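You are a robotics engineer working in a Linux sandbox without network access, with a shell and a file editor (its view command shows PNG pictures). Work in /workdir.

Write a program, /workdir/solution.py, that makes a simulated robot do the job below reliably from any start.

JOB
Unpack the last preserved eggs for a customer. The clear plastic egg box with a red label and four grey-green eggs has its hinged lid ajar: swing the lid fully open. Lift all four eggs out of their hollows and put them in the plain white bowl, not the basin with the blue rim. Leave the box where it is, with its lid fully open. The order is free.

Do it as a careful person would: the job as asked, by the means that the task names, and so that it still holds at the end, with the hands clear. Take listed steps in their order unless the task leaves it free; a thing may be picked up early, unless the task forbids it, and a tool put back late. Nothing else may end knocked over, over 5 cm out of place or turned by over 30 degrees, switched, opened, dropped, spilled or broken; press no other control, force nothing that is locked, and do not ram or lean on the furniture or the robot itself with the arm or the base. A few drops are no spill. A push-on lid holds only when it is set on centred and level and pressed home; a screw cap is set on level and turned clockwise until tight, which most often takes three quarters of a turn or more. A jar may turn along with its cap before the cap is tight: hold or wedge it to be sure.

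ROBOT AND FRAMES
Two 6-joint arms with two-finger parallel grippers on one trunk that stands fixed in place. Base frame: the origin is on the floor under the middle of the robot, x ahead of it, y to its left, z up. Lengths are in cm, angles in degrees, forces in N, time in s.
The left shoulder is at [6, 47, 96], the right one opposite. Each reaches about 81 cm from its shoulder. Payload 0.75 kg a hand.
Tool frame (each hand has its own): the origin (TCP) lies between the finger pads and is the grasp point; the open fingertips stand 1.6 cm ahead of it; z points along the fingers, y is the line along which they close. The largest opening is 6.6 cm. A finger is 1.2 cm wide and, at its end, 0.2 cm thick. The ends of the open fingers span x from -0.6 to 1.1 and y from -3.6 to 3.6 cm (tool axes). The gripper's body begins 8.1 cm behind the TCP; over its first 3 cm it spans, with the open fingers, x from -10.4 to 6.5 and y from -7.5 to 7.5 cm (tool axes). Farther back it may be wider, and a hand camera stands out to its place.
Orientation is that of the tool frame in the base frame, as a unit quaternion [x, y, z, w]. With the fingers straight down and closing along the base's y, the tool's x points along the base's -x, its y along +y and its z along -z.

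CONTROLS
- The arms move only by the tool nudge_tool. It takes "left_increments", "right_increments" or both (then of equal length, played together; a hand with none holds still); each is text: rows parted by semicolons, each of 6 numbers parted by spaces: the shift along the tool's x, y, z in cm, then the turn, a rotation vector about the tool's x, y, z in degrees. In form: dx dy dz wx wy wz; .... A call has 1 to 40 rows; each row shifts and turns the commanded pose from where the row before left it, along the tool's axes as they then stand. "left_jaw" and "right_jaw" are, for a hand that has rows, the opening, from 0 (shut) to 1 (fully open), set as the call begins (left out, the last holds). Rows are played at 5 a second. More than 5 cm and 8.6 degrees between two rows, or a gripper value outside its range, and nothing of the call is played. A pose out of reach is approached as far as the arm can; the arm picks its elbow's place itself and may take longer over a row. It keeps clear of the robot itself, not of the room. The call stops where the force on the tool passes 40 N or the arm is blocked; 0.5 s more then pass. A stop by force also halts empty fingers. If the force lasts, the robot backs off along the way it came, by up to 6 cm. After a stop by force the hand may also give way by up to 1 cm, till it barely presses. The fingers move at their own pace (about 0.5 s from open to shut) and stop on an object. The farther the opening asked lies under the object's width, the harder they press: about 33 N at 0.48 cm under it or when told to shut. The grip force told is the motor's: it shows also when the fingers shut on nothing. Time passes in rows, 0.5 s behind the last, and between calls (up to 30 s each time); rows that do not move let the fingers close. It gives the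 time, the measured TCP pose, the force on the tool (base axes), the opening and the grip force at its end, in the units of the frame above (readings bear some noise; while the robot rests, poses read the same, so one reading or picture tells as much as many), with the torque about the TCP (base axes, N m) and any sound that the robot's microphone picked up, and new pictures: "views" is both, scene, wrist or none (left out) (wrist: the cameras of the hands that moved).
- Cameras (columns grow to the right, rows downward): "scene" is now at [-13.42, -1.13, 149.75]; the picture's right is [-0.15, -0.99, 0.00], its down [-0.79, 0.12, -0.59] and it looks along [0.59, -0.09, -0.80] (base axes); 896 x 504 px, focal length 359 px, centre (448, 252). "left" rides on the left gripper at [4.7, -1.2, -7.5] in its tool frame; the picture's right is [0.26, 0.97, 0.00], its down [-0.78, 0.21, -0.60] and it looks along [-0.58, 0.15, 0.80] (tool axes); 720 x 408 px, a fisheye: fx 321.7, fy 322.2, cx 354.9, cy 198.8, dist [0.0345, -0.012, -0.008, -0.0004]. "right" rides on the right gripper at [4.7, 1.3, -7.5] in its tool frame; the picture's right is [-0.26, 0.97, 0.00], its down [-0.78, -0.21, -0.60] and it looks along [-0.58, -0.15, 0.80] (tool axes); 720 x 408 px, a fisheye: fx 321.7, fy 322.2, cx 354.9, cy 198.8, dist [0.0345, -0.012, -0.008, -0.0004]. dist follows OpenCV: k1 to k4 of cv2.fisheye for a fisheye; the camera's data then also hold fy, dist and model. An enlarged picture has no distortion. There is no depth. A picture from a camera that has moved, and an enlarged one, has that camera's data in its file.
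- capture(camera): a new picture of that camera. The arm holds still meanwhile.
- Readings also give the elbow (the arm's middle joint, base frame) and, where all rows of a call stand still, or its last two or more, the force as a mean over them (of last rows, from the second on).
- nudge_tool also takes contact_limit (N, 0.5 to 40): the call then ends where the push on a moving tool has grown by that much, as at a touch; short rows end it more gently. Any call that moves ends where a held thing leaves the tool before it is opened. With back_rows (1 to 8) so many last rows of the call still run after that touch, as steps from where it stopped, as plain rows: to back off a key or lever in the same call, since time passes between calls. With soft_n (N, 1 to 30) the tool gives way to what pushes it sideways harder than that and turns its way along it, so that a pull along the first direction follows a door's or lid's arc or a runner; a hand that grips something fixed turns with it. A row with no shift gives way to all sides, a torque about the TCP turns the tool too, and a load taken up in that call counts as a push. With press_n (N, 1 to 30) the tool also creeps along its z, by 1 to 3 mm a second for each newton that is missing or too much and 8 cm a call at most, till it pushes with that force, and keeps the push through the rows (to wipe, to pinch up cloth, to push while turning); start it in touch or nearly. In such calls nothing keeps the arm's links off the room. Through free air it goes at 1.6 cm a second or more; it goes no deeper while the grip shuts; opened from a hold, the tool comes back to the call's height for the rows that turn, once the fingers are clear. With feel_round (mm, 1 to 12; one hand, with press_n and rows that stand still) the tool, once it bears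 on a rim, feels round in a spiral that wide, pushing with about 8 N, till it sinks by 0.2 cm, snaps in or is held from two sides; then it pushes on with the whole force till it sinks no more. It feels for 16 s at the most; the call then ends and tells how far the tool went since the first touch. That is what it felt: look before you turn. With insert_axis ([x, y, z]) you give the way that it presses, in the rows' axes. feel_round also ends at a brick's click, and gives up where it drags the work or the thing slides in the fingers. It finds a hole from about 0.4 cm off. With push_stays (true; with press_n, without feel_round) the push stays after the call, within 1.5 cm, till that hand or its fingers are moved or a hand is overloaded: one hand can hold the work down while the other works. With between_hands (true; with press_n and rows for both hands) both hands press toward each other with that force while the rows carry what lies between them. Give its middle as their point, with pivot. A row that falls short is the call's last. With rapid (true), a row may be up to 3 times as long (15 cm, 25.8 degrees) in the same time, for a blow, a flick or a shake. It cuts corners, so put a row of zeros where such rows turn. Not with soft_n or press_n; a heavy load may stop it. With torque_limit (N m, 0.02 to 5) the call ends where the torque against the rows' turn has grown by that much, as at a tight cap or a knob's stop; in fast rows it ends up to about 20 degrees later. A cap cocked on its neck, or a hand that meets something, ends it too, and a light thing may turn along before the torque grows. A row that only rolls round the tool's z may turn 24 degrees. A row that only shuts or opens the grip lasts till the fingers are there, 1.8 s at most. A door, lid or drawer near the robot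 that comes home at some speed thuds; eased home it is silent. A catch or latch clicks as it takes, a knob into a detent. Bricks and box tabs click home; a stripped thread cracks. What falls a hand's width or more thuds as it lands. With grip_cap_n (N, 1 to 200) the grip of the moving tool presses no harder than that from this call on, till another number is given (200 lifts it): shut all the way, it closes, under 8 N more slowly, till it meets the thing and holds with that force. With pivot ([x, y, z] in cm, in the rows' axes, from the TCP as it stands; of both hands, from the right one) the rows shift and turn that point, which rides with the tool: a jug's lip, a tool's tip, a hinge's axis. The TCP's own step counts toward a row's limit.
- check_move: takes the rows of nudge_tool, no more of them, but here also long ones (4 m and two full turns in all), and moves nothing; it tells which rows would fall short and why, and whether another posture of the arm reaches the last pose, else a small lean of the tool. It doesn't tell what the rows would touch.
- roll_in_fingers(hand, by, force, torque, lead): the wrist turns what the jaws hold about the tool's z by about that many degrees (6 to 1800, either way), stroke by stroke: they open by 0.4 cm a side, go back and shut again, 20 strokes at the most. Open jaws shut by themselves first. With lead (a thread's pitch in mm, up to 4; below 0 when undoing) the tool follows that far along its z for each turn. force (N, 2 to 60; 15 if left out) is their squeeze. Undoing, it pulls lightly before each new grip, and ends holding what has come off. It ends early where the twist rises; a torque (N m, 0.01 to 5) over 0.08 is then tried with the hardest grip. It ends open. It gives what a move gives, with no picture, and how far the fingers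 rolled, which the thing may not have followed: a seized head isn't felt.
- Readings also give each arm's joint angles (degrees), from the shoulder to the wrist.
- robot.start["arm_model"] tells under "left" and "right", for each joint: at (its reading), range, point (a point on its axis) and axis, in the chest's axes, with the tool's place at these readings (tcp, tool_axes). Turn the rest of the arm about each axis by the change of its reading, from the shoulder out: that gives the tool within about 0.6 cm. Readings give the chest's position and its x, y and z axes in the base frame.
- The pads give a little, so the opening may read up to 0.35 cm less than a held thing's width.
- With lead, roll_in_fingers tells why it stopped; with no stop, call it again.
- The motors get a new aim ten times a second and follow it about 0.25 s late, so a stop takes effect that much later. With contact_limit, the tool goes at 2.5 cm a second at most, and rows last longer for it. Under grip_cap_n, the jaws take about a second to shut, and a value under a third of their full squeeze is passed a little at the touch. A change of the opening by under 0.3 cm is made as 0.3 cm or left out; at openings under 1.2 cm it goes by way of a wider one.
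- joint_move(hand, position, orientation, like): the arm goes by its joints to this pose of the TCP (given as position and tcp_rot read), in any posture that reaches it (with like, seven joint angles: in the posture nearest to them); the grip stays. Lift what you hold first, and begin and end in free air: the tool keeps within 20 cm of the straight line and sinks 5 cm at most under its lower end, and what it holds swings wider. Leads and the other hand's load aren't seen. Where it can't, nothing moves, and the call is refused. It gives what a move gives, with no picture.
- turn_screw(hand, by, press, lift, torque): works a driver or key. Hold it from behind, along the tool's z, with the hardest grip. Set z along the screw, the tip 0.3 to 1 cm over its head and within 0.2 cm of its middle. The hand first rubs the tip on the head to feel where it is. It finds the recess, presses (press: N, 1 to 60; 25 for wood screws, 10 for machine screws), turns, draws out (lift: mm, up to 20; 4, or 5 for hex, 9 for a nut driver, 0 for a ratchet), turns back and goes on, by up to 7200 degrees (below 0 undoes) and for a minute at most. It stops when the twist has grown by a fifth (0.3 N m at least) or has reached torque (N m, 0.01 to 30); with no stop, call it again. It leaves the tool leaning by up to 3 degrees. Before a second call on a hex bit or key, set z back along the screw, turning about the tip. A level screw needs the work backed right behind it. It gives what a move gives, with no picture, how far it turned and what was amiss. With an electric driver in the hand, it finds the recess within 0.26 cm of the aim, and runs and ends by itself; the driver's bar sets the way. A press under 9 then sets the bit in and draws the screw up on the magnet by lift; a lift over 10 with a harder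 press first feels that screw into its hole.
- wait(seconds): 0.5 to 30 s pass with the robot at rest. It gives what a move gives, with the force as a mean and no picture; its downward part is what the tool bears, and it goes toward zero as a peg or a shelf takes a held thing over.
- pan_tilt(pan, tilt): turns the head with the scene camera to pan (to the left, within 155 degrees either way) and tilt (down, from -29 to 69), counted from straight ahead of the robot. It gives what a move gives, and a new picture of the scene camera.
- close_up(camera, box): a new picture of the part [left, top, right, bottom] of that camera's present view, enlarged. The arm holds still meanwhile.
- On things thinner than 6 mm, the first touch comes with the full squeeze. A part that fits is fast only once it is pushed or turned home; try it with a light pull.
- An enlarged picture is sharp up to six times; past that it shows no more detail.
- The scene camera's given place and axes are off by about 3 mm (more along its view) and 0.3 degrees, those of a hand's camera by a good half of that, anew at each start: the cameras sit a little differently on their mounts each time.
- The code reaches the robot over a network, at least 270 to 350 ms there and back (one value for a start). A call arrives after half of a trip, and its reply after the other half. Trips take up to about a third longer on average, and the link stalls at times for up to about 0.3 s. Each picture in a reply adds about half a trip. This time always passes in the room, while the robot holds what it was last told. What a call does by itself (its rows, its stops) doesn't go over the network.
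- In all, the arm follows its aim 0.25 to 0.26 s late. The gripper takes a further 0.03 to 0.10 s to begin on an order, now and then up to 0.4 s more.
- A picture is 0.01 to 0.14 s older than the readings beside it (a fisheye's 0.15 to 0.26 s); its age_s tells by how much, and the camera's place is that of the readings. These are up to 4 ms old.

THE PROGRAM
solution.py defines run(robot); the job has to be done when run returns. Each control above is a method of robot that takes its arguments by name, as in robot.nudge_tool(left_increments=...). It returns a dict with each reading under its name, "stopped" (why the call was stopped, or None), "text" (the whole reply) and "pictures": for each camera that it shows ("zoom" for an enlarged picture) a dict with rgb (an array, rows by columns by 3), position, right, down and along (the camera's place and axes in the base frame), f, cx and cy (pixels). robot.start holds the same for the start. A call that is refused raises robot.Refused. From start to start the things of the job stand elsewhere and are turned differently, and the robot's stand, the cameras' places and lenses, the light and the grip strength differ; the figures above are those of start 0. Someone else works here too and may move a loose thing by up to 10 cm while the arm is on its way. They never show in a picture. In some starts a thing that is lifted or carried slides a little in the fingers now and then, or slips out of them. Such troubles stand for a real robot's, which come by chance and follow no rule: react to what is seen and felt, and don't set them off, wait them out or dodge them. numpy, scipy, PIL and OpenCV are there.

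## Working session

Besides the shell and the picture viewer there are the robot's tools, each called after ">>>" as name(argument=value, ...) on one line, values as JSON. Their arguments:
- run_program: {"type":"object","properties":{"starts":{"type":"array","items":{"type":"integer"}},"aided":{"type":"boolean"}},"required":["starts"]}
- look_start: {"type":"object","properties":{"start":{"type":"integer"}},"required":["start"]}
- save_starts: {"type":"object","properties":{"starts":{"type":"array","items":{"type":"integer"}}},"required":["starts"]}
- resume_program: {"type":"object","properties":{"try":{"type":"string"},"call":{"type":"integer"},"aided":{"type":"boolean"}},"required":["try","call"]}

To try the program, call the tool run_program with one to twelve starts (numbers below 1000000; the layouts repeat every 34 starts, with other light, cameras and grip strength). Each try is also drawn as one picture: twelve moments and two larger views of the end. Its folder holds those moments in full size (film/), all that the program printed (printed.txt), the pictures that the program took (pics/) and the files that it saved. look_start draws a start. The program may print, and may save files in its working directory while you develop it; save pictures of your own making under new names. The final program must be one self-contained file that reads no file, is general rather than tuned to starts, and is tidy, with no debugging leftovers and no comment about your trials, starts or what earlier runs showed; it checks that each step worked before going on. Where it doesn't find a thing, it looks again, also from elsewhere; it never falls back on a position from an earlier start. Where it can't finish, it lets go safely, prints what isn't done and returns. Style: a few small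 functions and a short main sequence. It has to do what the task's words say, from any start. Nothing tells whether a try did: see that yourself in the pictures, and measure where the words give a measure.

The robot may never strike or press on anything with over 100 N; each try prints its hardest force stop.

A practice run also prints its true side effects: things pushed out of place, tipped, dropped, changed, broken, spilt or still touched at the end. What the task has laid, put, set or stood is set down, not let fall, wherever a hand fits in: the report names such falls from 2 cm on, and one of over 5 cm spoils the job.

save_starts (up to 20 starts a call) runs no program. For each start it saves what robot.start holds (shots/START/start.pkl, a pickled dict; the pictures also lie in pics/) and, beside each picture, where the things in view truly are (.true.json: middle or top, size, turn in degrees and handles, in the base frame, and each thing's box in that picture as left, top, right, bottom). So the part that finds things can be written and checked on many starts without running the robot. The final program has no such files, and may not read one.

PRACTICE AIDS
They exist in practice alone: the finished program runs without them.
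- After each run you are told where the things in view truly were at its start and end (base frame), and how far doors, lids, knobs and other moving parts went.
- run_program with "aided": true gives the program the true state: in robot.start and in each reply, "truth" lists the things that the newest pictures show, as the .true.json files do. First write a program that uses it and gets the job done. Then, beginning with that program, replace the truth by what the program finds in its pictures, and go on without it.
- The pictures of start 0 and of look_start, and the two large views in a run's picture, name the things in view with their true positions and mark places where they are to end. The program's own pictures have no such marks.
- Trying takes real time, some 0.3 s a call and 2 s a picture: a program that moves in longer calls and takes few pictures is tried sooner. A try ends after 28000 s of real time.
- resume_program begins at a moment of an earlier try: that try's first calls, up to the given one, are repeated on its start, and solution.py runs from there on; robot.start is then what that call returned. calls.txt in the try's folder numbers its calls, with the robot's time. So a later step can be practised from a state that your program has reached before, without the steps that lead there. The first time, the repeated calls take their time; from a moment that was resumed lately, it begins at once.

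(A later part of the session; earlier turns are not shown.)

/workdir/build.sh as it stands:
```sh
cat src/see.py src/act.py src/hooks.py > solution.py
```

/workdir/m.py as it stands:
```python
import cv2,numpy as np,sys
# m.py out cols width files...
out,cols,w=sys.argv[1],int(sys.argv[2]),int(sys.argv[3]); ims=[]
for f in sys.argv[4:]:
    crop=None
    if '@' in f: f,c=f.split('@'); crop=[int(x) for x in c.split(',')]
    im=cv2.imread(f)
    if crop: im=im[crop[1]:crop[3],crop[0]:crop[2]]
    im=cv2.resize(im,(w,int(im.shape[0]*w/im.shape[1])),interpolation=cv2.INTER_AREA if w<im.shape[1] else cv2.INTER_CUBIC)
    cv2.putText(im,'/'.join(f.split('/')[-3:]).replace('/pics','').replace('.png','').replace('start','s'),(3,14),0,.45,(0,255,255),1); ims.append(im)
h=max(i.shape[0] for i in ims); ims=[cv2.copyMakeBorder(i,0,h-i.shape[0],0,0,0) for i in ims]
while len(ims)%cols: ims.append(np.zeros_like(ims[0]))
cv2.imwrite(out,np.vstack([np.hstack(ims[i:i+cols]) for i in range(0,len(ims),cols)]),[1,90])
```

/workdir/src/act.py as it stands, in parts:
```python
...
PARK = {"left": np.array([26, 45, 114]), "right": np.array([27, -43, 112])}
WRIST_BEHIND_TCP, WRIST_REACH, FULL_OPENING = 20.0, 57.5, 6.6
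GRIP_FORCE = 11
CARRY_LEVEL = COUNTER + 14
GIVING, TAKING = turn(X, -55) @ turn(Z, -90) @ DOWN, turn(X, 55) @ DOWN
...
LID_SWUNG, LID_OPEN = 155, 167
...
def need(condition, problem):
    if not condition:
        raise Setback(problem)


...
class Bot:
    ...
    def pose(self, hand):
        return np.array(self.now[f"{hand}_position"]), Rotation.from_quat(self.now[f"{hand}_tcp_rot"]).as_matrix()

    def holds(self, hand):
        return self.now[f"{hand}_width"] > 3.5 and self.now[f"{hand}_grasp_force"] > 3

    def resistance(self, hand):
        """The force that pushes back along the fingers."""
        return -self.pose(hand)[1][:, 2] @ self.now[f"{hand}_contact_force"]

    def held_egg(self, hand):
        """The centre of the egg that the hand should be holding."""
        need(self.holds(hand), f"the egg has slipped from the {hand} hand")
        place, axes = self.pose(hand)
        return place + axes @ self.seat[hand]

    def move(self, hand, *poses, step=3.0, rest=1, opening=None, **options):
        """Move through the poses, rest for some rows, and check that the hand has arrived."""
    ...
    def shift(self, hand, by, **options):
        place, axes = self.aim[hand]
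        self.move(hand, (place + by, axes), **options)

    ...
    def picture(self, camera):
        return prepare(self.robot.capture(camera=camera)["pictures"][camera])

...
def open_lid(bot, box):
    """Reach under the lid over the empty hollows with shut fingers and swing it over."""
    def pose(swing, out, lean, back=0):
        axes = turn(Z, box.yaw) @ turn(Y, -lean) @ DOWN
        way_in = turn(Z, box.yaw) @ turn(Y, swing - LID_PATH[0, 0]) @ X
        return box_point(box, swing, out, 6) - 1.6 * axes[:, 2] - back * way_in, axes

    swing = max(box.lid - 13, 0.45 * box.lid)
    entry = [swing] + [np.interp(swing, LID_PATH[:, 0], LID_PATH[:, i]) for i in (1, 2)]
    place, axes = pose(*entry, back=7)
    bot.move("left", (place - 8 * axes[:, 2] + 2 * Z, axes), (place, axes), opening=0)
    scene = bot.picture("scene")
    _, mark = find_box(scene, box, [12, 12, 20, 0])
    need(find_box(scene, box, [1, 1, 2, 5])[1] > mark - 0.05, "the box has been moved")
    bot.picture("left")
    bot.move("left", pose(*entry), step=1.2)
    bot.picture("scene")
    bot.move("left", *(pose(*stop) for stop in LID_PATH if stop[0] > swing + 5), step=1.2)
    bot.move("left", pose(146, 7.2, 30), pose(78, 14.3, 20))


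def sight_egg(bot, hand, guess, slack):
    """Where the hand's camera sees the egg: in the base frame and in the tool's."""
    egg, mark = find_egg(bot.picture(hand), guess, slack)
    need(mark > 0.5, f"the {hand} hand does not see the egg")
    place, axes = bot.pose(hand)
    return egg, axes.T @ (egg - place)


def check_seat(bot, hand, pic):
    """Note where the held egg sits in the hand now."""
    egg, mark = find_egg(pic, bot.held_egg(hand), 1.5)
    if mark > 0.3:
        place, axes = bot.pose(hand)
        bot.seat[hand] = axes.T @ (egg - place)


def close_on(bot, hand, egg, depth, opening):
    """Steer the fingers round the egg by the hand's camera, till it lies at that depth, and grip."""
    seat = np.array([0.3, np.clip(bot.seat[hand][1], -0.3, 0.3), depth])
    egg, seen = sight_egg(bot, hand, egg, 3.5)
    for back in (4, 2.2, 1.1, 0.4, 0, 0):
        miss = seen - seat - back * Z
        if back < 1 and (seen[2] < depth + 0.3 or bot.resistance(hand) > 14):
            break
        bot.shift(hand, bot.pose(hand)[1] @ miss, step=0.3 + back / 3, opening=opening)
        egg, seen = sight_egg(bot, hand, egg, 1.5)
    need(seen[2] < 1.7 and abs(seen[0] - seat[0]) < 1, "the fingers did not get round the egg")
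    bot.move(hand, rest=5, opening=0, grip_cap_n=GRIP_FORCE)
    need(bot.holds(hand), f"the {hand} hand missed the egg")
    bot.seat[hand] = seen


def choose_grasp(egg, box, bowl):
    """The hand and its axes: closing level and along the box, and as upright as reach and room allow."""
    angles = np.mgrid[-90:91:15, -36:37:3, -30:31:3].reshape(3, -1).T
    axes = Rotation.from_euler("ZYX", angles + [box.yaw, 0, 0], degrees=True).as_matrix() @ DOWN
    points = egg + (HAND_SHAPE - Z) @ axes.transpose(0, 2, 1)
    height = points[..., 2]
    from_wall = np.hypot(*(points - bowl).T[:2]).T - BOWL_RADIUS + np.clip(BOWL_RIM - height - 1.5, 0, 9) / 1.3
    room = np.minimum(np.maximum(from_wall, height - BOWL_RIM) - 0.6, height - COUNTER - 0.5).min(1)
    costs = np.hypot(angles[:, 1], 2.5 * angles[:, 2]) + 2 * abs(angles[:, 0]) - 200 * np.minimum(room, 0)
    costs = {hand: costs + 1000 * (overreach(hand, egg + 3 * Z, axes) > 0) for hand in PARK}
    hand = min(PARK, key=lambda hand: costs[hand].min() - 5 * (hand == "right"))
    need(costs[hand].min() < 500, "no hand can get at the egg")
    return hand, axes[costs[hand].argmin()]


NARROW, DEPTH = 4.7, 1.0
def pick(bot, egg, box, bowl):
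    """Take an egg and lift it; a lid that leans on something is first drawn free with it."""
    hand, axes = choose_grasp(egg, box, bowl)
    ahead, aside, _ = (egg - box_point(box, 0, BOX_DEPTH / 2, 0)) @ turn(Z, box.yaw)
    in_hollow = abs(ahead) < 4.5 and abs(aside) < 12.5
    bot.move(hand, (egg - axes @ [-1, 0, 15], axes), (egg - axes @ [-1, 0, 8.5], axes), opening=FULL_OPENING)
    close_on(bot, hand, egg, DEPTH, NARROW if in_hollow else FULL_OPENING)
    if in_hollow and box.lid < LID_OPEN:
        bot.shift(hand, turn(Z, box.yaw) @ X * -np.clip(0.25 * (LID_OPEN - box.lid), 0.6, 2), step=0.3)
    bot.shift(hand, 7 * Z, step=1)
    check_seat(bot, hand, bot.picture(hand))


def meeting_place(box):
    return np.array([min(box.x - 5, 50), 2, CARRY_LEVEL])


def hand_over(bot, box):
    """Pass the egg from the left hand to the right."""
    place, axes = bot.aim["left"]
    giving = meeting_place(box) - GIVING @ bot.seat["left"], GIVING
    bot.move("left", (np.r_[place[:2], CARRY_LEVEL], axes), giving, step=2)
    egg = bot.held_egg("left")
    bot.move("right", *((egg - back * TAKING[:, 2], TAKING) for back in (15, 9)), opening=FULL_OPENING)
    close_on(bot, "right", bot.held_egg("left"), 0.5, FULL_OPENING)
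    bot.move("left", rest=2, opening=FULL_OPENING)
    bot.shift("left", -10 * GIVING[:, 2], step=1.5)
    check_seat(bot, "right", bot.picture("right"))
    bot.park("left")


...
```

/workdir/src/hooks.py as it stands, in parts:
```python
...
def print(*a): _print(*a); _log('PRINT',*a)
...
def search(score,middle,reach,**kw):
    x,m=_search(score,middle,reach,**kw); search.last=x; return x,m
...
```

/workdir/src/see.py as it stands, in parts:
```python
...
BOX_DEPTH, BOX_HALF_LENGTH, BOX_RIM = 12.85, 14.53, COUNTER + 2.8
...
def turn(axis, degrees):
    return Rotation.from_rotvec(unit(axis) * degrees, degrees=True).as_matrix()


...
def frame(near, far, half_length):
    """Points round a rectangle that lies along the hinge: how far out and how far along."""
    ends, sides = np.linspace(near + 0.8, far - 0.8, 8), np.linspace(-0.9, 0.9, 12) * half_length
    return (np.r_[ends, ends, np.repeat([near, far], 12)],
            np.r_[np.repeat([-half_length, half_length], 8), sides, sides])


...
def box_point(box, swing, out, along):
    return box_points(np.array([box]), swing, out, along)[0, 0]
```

```bash
cd /workdir && cat > pk.py <<'EOF'
import sys,re
import numpy as np
A=lambda s:np.array([float(x) for x in s.replace(',',' ').split()])
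for d in sys.argv[1:]:
    print('==',d); on=False; row=''; piv=None
    for l in open(d+'/log.txt'):
        m=re.match(r'\s+TRUTH lid \[\(([\d.]+), \[(.*?)\]',l)
        if m:
            p=A(m.group(2))
            if on: row+=' box%s'%(p-piv).round(1)
            piv=p
        elif l.startswith('pick'):
            on=True; row='%d,%d'%tuple(A(re.search(r'\[(.*?)\]',l).group(1))[:2].round(0)); pos=[]; n=0
        elif on:
            if 'grasp' in l: row+=' %s'%(l.split()[1][0])
            elif 'in tool' in l:
                v=A(re.search(r'\[(.*?)\]',l).group(1))
                if v[2]<3: row+=' (%.1f %.1f %.1f)F%d'%(*v,F[2])
            elif l.startswith('  #'):
                F=A(re.findall(r'\[(.*?)\]',l)[1]); w=l.split(' w ')[1].split(); pos.append(A(re.findall(r'\[(.*?)\]',l)[0]))
                if float(w[1])>3: row+=' w%s'%w[0]
            elif 'seat' in l: row+=' seat%s lift%s'%(A(re.search(r'\[(.*?)\]',l).group(1)).round(1),(pos[-1]-pos[-2]).round(1))
            elif not l.startswith(' '):
                print(re.sub(r' +',' ',row).replace('[ ','[').replace(' ]',']').replace('0.','.'),l[6:40].strip() if l.startswith('PRINT') else ''); on=False
EOF
python pk.py runs/015_start{13,15,10}
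```

```text
== runs/015_start13
47,6 l (.1 .1 2.3)F7 (.4 .1 1.1)F7 w4.41 w4.41 box[. . .] seat[.3 .2 1.3] lift[. .2 5.1] 
41,12 l (.2 .2 2.0)F6 (.3 .1 1.4)F7 (.3 .1 1.2)F5 w4.39 w4.39 box[. -.1 .] seat[.3 .1 1.2] lift[-.2 .3 4.3] 
41,6 l (.1 .3 2.9)F0 (.3 .2 2.5)F8 (.3 .3 1.3)F6 (.2 .2 1.1)F13 w4.39 w4.39 box[.1 . .] seat[.3 .2 1.1] lift[-.1 .3 4.4] 
41,1 l (.4 .1 1.6)F5 (.4 .1 1.5)F7 (.4 .1 1.5)F10 (.4 .1 1.4)F12 w4.42 w4.42 box[.1 -.1 .] seat[.4 .2 1.5] lift[-.2 .1 4.3] 
47,7 l (.3 .2 2.3)F6 (.1 .2 1.4)F5 (.2 .2 1.3)F7 w4.39 w4.39 box[.1 . .] seat[.2 .2 1.4] lift[. .3 4.9] 
41,12 l (.2 .2 2.1)F7 (.3 .1 1.5)F6 (.4 .1 .9)F7 w4.39 w4.39 box[. .1 .] seat[.3 .2 1.] lift[-.2 .3 4.5] 
41,7 l (.3 .2 2.1)F6 (.3 .2 1.3)F6 w4.39 w4.39 box[. . .] seat[.3 .2 1.4] lift[-.1 .2 4.7] 
42,1 l (.2 .2 2.0)F5 (.3 .2 1.3)F6 w4.39 w4.39 box[.1 . .] seat[.3 .2 1.3] lift[.1 .2 5.2] 
47,8 l (.1 .2 2.2)F6 (.3 .2 1.4)F5 (.4 .2 1.1)F10 w4.41 w4.39 box[. . .] seat[.4 .2 1.1] lift[-.1 .2 5.2] 
41,12 l (.4 .2 2.0)F6 (.2 .1 1.4)F5 (.3 .1 1.2)F8 w4.39 w4.39 box[. . .] seat[.2 .2 1.3] lift[-.2 .3 4.3] 
41,7 l (.3 .2 2.1)F6 (.3 .2 1.4)F7 (.3 .2 1.2)F9 w4.39 w4.39 box[. .2 .] seat[.4 .2 1.2] lift[-.2 .3 4.3] 
42,2 l (.3 .1 2.1)F8 (.5 .0 1.6)F10 (.4 .1 1.5)F13 (.4 .1 1.3)F18 w4.39 w4.39 box[-.1 -.1 .] seat[.4 .2 .9] lift[-.3 .4 4.2] 
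== runs/015_start15
47,12 l (.2 -.0 2.3)F6 (.3 .1 1.2)F6 w4.39 w4.39 box[. . .] seat[.2 . 1.2] lift[-.2 .2 4.6] 
41,17 l (.2 .1 2.3)F6 (.4 -.0 1.4)F6 (.4 -.1 .9)F8 w4.39 w4.39 box[-.1 . .] seat[.4 . .9] lift[-.3 .2 4.6] 
41,12 l (.3 .1 2.1)F6 (.3 .0 1.3)F7 (.3 .0 1.0)F5 w4.39 w4.39 box[-.1 . .] seat[.3 -. 1.3] lift[-.2 .3 4.7] 
41,6 l (.3 -.1 2.0)F6 (.3 -.0 1.4)F6 (.3 -.1 1.1)F5 w4.39 w4.39 box[.3 -.2 .] seat[.3 . 1.1] lift[-.2 .1 4.6] 
47,12 l (.2 .0 1.8)F4 (.3 .1 1.4)F6 (.3 .1 1.1)F6 w4.39 w4.39 box[-.1 . .] seat[.3 -. 1.5] lift[-.2 .3 4.8] 
41,17 l (.2 .0 2.2)F6 (.2 .1 1.5)F6 (.1 -.0 .9)F6 w4.39 w4.39 box[-.1 .1 .] seat[.1 -. .9] lift[-.1 .3 4.9] 
41,12 l (.2 .0 2.4)F7 (.3 .0 1.2)F7 w4.39 w4.39 box[-.1 . .] seat[.3 . 1.3] lift[-.1 .3 4.7] 
41,6 l (.2 .1 2.0)F7 (.2 .1 1.4)F5 (.4 -.0 1.0)F6 w4.39 w4.39 box[. . .] seat[.4 . 1.1] lift[-.1 .2 4.3] 
47,12 l (.3 .2 2.1)F7 (.3 .1 1.5)F6 (.2 -.0 .9)F8 w4.39 w4.39 box[. -.1 .] seat[.2 -. .9] lift[-.2 .1 4.6] 
41,17 l (.1 .1 2.2)F6 (.3 .1 1.4)F6 (.4 .0 .9)F6 w4.39 w4.39 box[. . .] seat[.4 . .9] lift[-.2 .2 4.9] 
41,12 l (.2 -.0 2.2)F7 (.2 -.1 1.2)F4 w4.42 w4.42 box[. . .] seat[.3 -. 1.2] lift[-.1 .2 4.6] 
41,6 l (.3 -.1 2.0)F5 (.3 -.1 1.3)F6 w4.39 w4.39 box[. .1 .] seat[.3 . 1.3] lift[-.1 .2 4.9] 
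== runs/015_start10
51,17 l (.3 .1 2.1)F6 (.3 .0 1.3)F5 w4.39 w4.39 w4.39 box[-.2 .1 .] seat[.3 .1 1.3] lift[-.6 .2 4.6] 
45,22 l (.4 .0 2.2)F6 (.4 .0 1.4)F6 (.3 .1 1.2)F12 w4.42 w4.42 box[-.2 .1 .] seat[.4 .1 1.2] lift[-.4 .2 4.3] 
45,17 l (.4 .1 2.2)F5 (.3 .1 1.3)F6 w4.39 w4.39 box[-.1 . .] seat[.3 .1 1.3] lift[-.3 .2 4.5] 
45,12 l (.4 .1 1.9)F5 (.4 .1 1.5)F6 (.4 .1 1.0)F8 w4.39 w4.39 box[-.1 .1 .] seat[.4 .2 .9] lift[-.4 .3 4.2] 
50,16 l w4.65 box[. . .] (.7 .1 2.0)F8 (.6 .1 1.1)F6 w4.46 w4.46 box[-.3 .1 .] seat[.6 .1 1.1] lift[-.3 .1 5.] 
45,22 l (.4 .1 2.0)F7 (.2 .1 1.5)F7 (.3 .1 1.2)F14 w4.39 w4.39 box[. .1 .] seat[.3 .1 1.2] lift[-.5 .3 4.3] 
44,17 l (.3 .1 2.1)F5 (.5 .1 1.4)F6 (.3 .1 1.1)F11 w4.39 w4.39 box[-.1 .1 .] seat[.3 .1 1.2] lift[-.4 .2 4.3] 
44,11 l (.3 .2 2.2)F12 (.3 .2 2.2)F19 the fingers did not get round the
49,17 l (.4 .1 2.0)F6 (.5 .1 1.5)F6 (.5 .0 1.0)F8 w4.46 w4.42 box[-.2 .1 .] seat[.4 .1 .9] lift[-.4 .3 4.3] 
44,23 l (.3 .1 2.2)F6 (.3 .1 1.3)F6 (.3 .0 1.0)F5 w4.46 w4.42 box[-.7 -.2 .] seat[.3 .1 .7] lift[-.4 .2 4.8] 
43,18 l (.3 -.0 2.1)F7 (.4 -.0 1.3)F6 (.3 .0 1.1)F10 w4.49 w4.42 box[-.2 -.1 .] seat[.4 .1 1.1] lift[-.4 .1 4.4] 
43,11 l (.4 .1 2.2)F10 (.4 .1 2.2)F20 the fingers did not get round the
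```

```bash
cd /workdir && grep -n -B22 "did not get" runs/015_start10/log.txt | sed -n 1,24p | sed -E 's/ +/ /g' | cut -c1-260 | grep -v "egg #" | tail -16; python - <<'EOF'
import re,glob,json
L=open('/workdir/runs/015_start10/log.txt').read().split('\n')
ns=[]
for i,l in enumerate(L):
    if 'did not get' in l:
        ns.append(int(re.search(r'#(\d+)',L[i-2]).group(1)))
print(ns)
fs=sorted(glob.glob('/workdir/runs/015_start10/pics/*left.png'))
caps=[int(re.search(r'egg #(\d+)',l).group(1)) for l in L if 'egg #' in l]
print(len(fs),[f[-12:] for f in fs[-6:]],[f[-12:] for f in fs[38:46]])
EOF
```

```text
288- box #157 [ 53.24 22.33 -0.31 171.28] 0.60
293-pick [44.39 11.09 87.4 ] Box(x=np.float64(53.2413950241375), y=np.float64(22.334110602487833), yaw=np.float64(-0.3089558021275239), lid=np.float64(171.27933516166118)) [ 49.21 -18.77 93.5 ]
294- grasp left z [ 0. 0. -1.] x [-1. 0.01 0. ]
295- #158 288s l [43.58 10.91 96.49] F [ 8 -6 6] w 6.57 0.1 
297- in tool [-1.24 0.01 9.63]
298- #160 290s l [45. 10.69 92.25] F [ 1 -2 6] w 4.52 0.1 
300- in tool [0.34 0.15 5.19]
301- #162 292s l [45.02 10.7 90.45] F [ 3 -2 6] w 4.52 0.0 
303- in tool [0.31 0.18 3.63]
304- #164 294s l [45.02 10.72 89.06] F [ 10 -10 12] w 4.52 0.0 
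306- in tool [0.3 0.18 2.25]
307- #166 296s l [45.15 10.59 89.03] F [ 10 -10 19] w 4.52 0.1 
309- in tool [0.34 0.17 2.21]
310:PRINT the fingers did not get round the egg
--
[167, 244]
79 ['261_left.png', '269_left.png', '271_left.png', '273_left.png', '275_left.png', '277_left.png'] ['150_left.png', '152_left.png', '155_left.png', '164_left.png', '166_left.png', '168_left.png', '171_left.png', '173_left.png']
```

```bash
cd /workdir && ls runs/015_start10/pics/ | grep png | sed -n 72,84p | tr '\n' ' '; python m.py /tmp/a.jpg 2 720 runs/015_start10/pics/277_left.png $(ls runs/015_start10/pics/*zoom.png | tail -1); sed -n 284,287p runs/015_start10/log.txt | cut -c1-400
```

```text
187_left.png 189_left.png 191_left.png 193_left.png 196_left.png 199_scene.png 200_zoom.png 202_left.png 204_left.png 206_left.png 208_left.png 210_left.png 213_left.png   #155 279s l [ 26.26  44.97 113.94] F [ 2 -2 -8] w 4.88 0.0  
      TRUTH lid [(170.0, [53.9, 22.1, 87.8])] box [([47.5, 22.2, 86.4], -91.0, 0)] bowl [([49.8, -19.3, 89.2], 0)] eggs [[44.8, 22.5, 87.5], [44.5, 17.0, 87.5], [44.5, 10.8, 87.5], [50.0, 16.4, 87.5]]
    box #156 [53.35 20.26 -0.58 19.82] 0.42
    box #156 [ 53.33  22.33  -0.3  170.88] 0.51
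```

View /tmp/a.jpg

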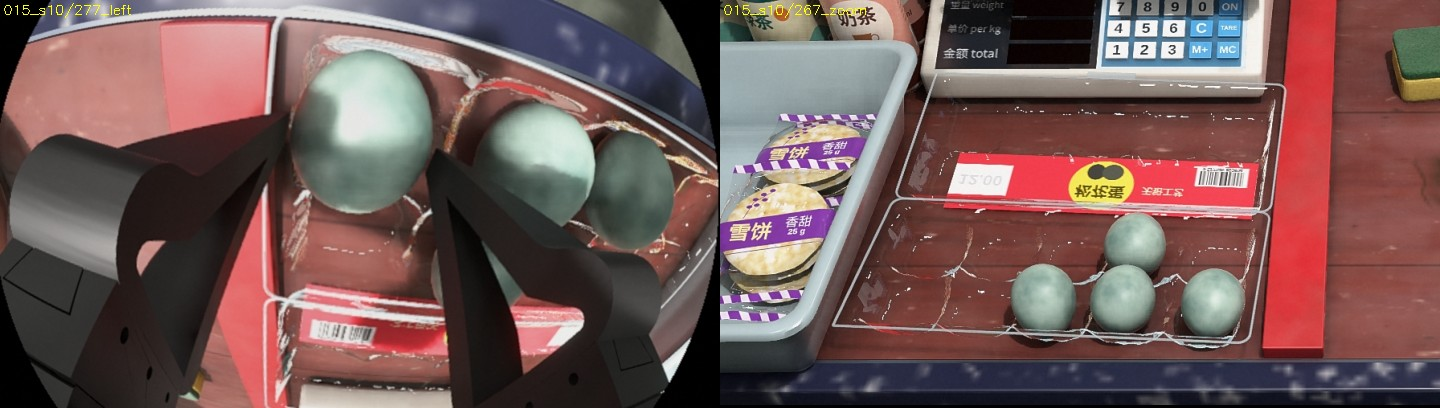

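```bash
cd /workdir && for d in runs/013_* runs/014_*; do echo -n "$d: "; grep -A12 "^hand_over" $d/log.txt | grep -E "egg #|^hand_over" | awk '/^hand/{printf " |"; n=0; next} n<3{printf " %s",$NF; n++}'; echo; done; grep -B7 "does not see" runs/014_start11/log.txt | sed -E 's/ +/ /g' | cut -c1-120 | head -8; ls runs/014_start11/pics | grep right.png | sed -n 19,24p | tr '\n' ' '
```

```text
runs/013_start1:  | 0.87 0.84 0.85 | 0.85 0.81 0.85 | 0.90 0.85 0.87 | 0.94 0.89 0.95
runs/013_start5:  | 0.59 0.74 0.92 | 0.62 0.73 0.81 | 0.78 0.81 0.90 | 0.70 0.86 0.90
runs/014_start10:  | 0.86 0.86 0.88 | 0.79 0.79 0.90
runs/014_start11:  | 0.69 0.64 0.56 | 0.52 0.65 0.73 | 0.43 | 0.55 0.69 0.79 | 0.50 | 0.51 0.65 0.76
runs/014_start12:  | 0.84 0.94 0.95 | 0.83 0.90 0.94 | 0.87 0.87 0.93 | 0.83 0.84 0.82
runs/014_start13:  | 0.83 0.89 0.95 | 0.75 0.88 0.92 | 0.82 0.90 0.93 | 0.87 0.98 0.99
runs/014_start14:  | 0.86 0.84 0.85 | 0.87 0.86 0.86 | 0.89 0.86 0.87 | 0.86 0.86 0.85
runs/014_start15:  | 0.83 0.87 0.94 | 0.82 0.87 0.92 | 0.87 0.88 0.94 | 0.83 0.89 0.93
runs/014_start8:  | 0.80 0.85 0.87 | 0.80 0.91 0.90 | 0.81 | 0.87 0.92 0.93 | 0.80 0.82 0.84
runs/014_start9:  | 0.77 0.75 0.76 | 0.69 0.69 0.82 | 0.78 0.82 0.85 | 0.76 0.77 0.82
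 #124 240s l [45.33 11.91 92.3 ] F [ 1 0 -9] w 4.52 8.9 
 egg #125 [44.74 11.87 91.36] 0.84
 seat left [0.66 0.1 0.89]
hand_over Box(x=np.float64(53.64867799165414), y=np.float64(16.8885899850314), yaw=np.float64(0.3560637455043595), lid=n
 #126 246s l [48.2 2.2 99.97] F [-18 12 -2] w 4.52 9.7 
 #127 250s r [ 48.25 -5.86 104.54] F [-16 -10 -3] w 6.6 0.0 
 egg #128 [48.05 2.56 98.9 ] 0.43
PRINT Setback: the right hand does not see the egg
134_right.png 156_right.png 160_right.png 162_right.png 165_right.png 167_right.png 
```

```bash
cd /workdir && ls runs/014_start11/pics | grep png | sed -n 70,82p | tr '\n' ' '; python m.py /tmp/a.jpg 2 600 runs/014_start11/pics/156_right.png@100,0,620,300 runs/014_start11/pics/165_right.png@100,0,620,300
```

```text
195_left.png 197_left.png 199_left.png 201_left.png 204_left.png 206_left.png 209_left.png 213_right.png 217_right.png 219_right.png 221_right.png 223_right.png 225_right.png 
```

View /tmp/a.jpg

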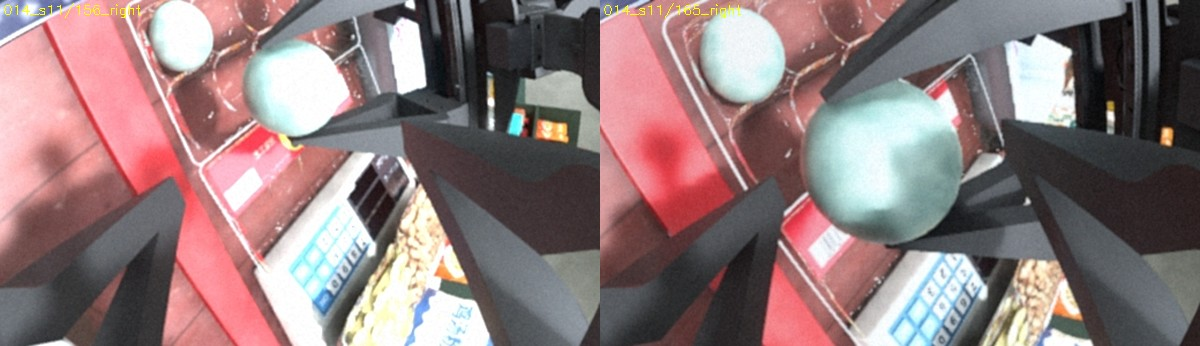

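```bash
cd /workdir && python - <<'EOF'
s=open('src/act.py').read()
old=s[s.index("def close_on"):s.index("def choose_grasp")]
new='''def steer(bot, hand, egg, depth, opening, push=0):
    """Lead the fingers round the egg by the hand's camera; gives where it then lies in the tool frame."""
    seat = np.array([0.3, np.clip(bot.seat[hand][1], -0.3, 0.3), depth])
    egg, seen = sight_egg(bot, hand, egg, 3.5)
    for side, back in ((0, 4), (0, 2.2), (push, 1.6), (0, 1), (0, 0.3), (0, 0)):
        miss = seen - seat - [0, side, back]
        if back < 1:
            if seen[2] < depth + 0.2:
                break
            miss[2] = min(miss[2], 0.8)
        bot.shift(hand, bot.pose(hand)[1] @ miss, step=0.3 + back / 4, opening=opening)
        egg, seen = sight_egg(bot, hand, egg, 1.5)
    return seen


def grip(bot, hand, seen):
    """Shut the fingers gently on the egg that lies between them."""
    need(seen[2] < FINGER_ENDS and abs(seen[0]) < 1.3, "the fingers did not get round the egg")
    bot.move(hand, rest=5, opening=0, grip_cap_n=GRIP_FORCE)
    need(bot.holds(hand), f"the {hand} hand missed the egg")
    bot.seat[hand] = seen


'''
s=s.replace(old,new)
old=s[s.index("NARROW, DEPTH = 4.7"):s.index("def meeting_place")]
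new='''def pick(bot, egg, box, bowl):
    """Take an egg and lift it."""
    hand, axes = choose_grasp(egg, box, bowl)
    ahead, aside, _ = (egg - box_point(box, 0, BOX_DEPTH / 2, 0)) @ turn(Z, box.yaw)
    in_hollow = abs(ahead) < 4.5 and abs(aside) < 12.5
    depth, opening = (1.0, HOLLOW_OPENING) if in_hollow else (0.6, FULL_OPENING)
    bot.move(hand, (egg - axes @ [-1, 0, 15], axes), (egg - axes @ [-1, 0, 8.5], axes), opening=FULL_OPENING)
    seen = steer(bot, hand, egg, depth, opening)
    if in_hollow and seen[2] > FINGER_ENDS:  # a finger stands on the rim: roll the egg off that wall
        bot.shift(hand, 7 * Z, step=1)
        seen = steer(bot, hand, egg, depth, opening, push=np.sign(aside))
    grip(bot, hand, seen)
    if in_hollow and box.lid < LID_OPEN:  # the lid leans on something: draw the box free
        bot.shift(hand, turn(Z, box.yaw) @ X * -np.clip(0.25 * (LID_OPEN - box.lid), 0.6, 2), step=0.3)
    bot.shift(hand, 7 * Z, step=1)
    check_seat(bot, hand, bot.picture(hand))


'''
s=s.replace(old,new)
s=s.replace('''    close_on(bot, "right", bot.held_egg("left"), 0.5, FULL_OPENING)''','''    grip(bot, "right", steer(bot, "right", bot.held_egg("left"), 0.5, FULL_OPENING))''')
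s=s.replace('''    def resistance(self, hand):
        """The force that pushes back along the fingers."""
        return -self.pose(hand)[1][:, 2] @ self.now[f"{hand}_contact_force"]

''','')
s=s.replace('need(mark > 0.5, f"the {hand} hand does not see the egg")','need(mark > 0.3, f"the {hand} hand does not see the egg")')
s=s.replace('''WRIST_BEHIND_TCP, WRIST_REACH, FULL_OPENING = 20.0, 57.5, 6.6
GRIP_FORCE = 11
''','''WRIST_BEHIND_TCP, WRIST_REACH, FINGER_ENDS = 20.0, 57.5, 1.7
FULL_OPENING, HOLLOW_OPENING, GRIP_FORCE = 6.6, 4.7, 11
''')
s=s.replace('''    bot.picture("left")
    bot.move("left", pose(*entry), step=1.2)
    bot.picture("scene")
''','''    bot.move("left", pose(*entry), step=1.2)
''')
s=s.replace('''    egg = bot.held_egg("left")
    bot.move("right", *((egg''','''    egg = bot.held_egg("left")
    bot.move("right", *((egg''')
open('src/act.py','w').write(s)
EOF
bash build.sh; python -c "import solution"
```

```text
(no output)
```

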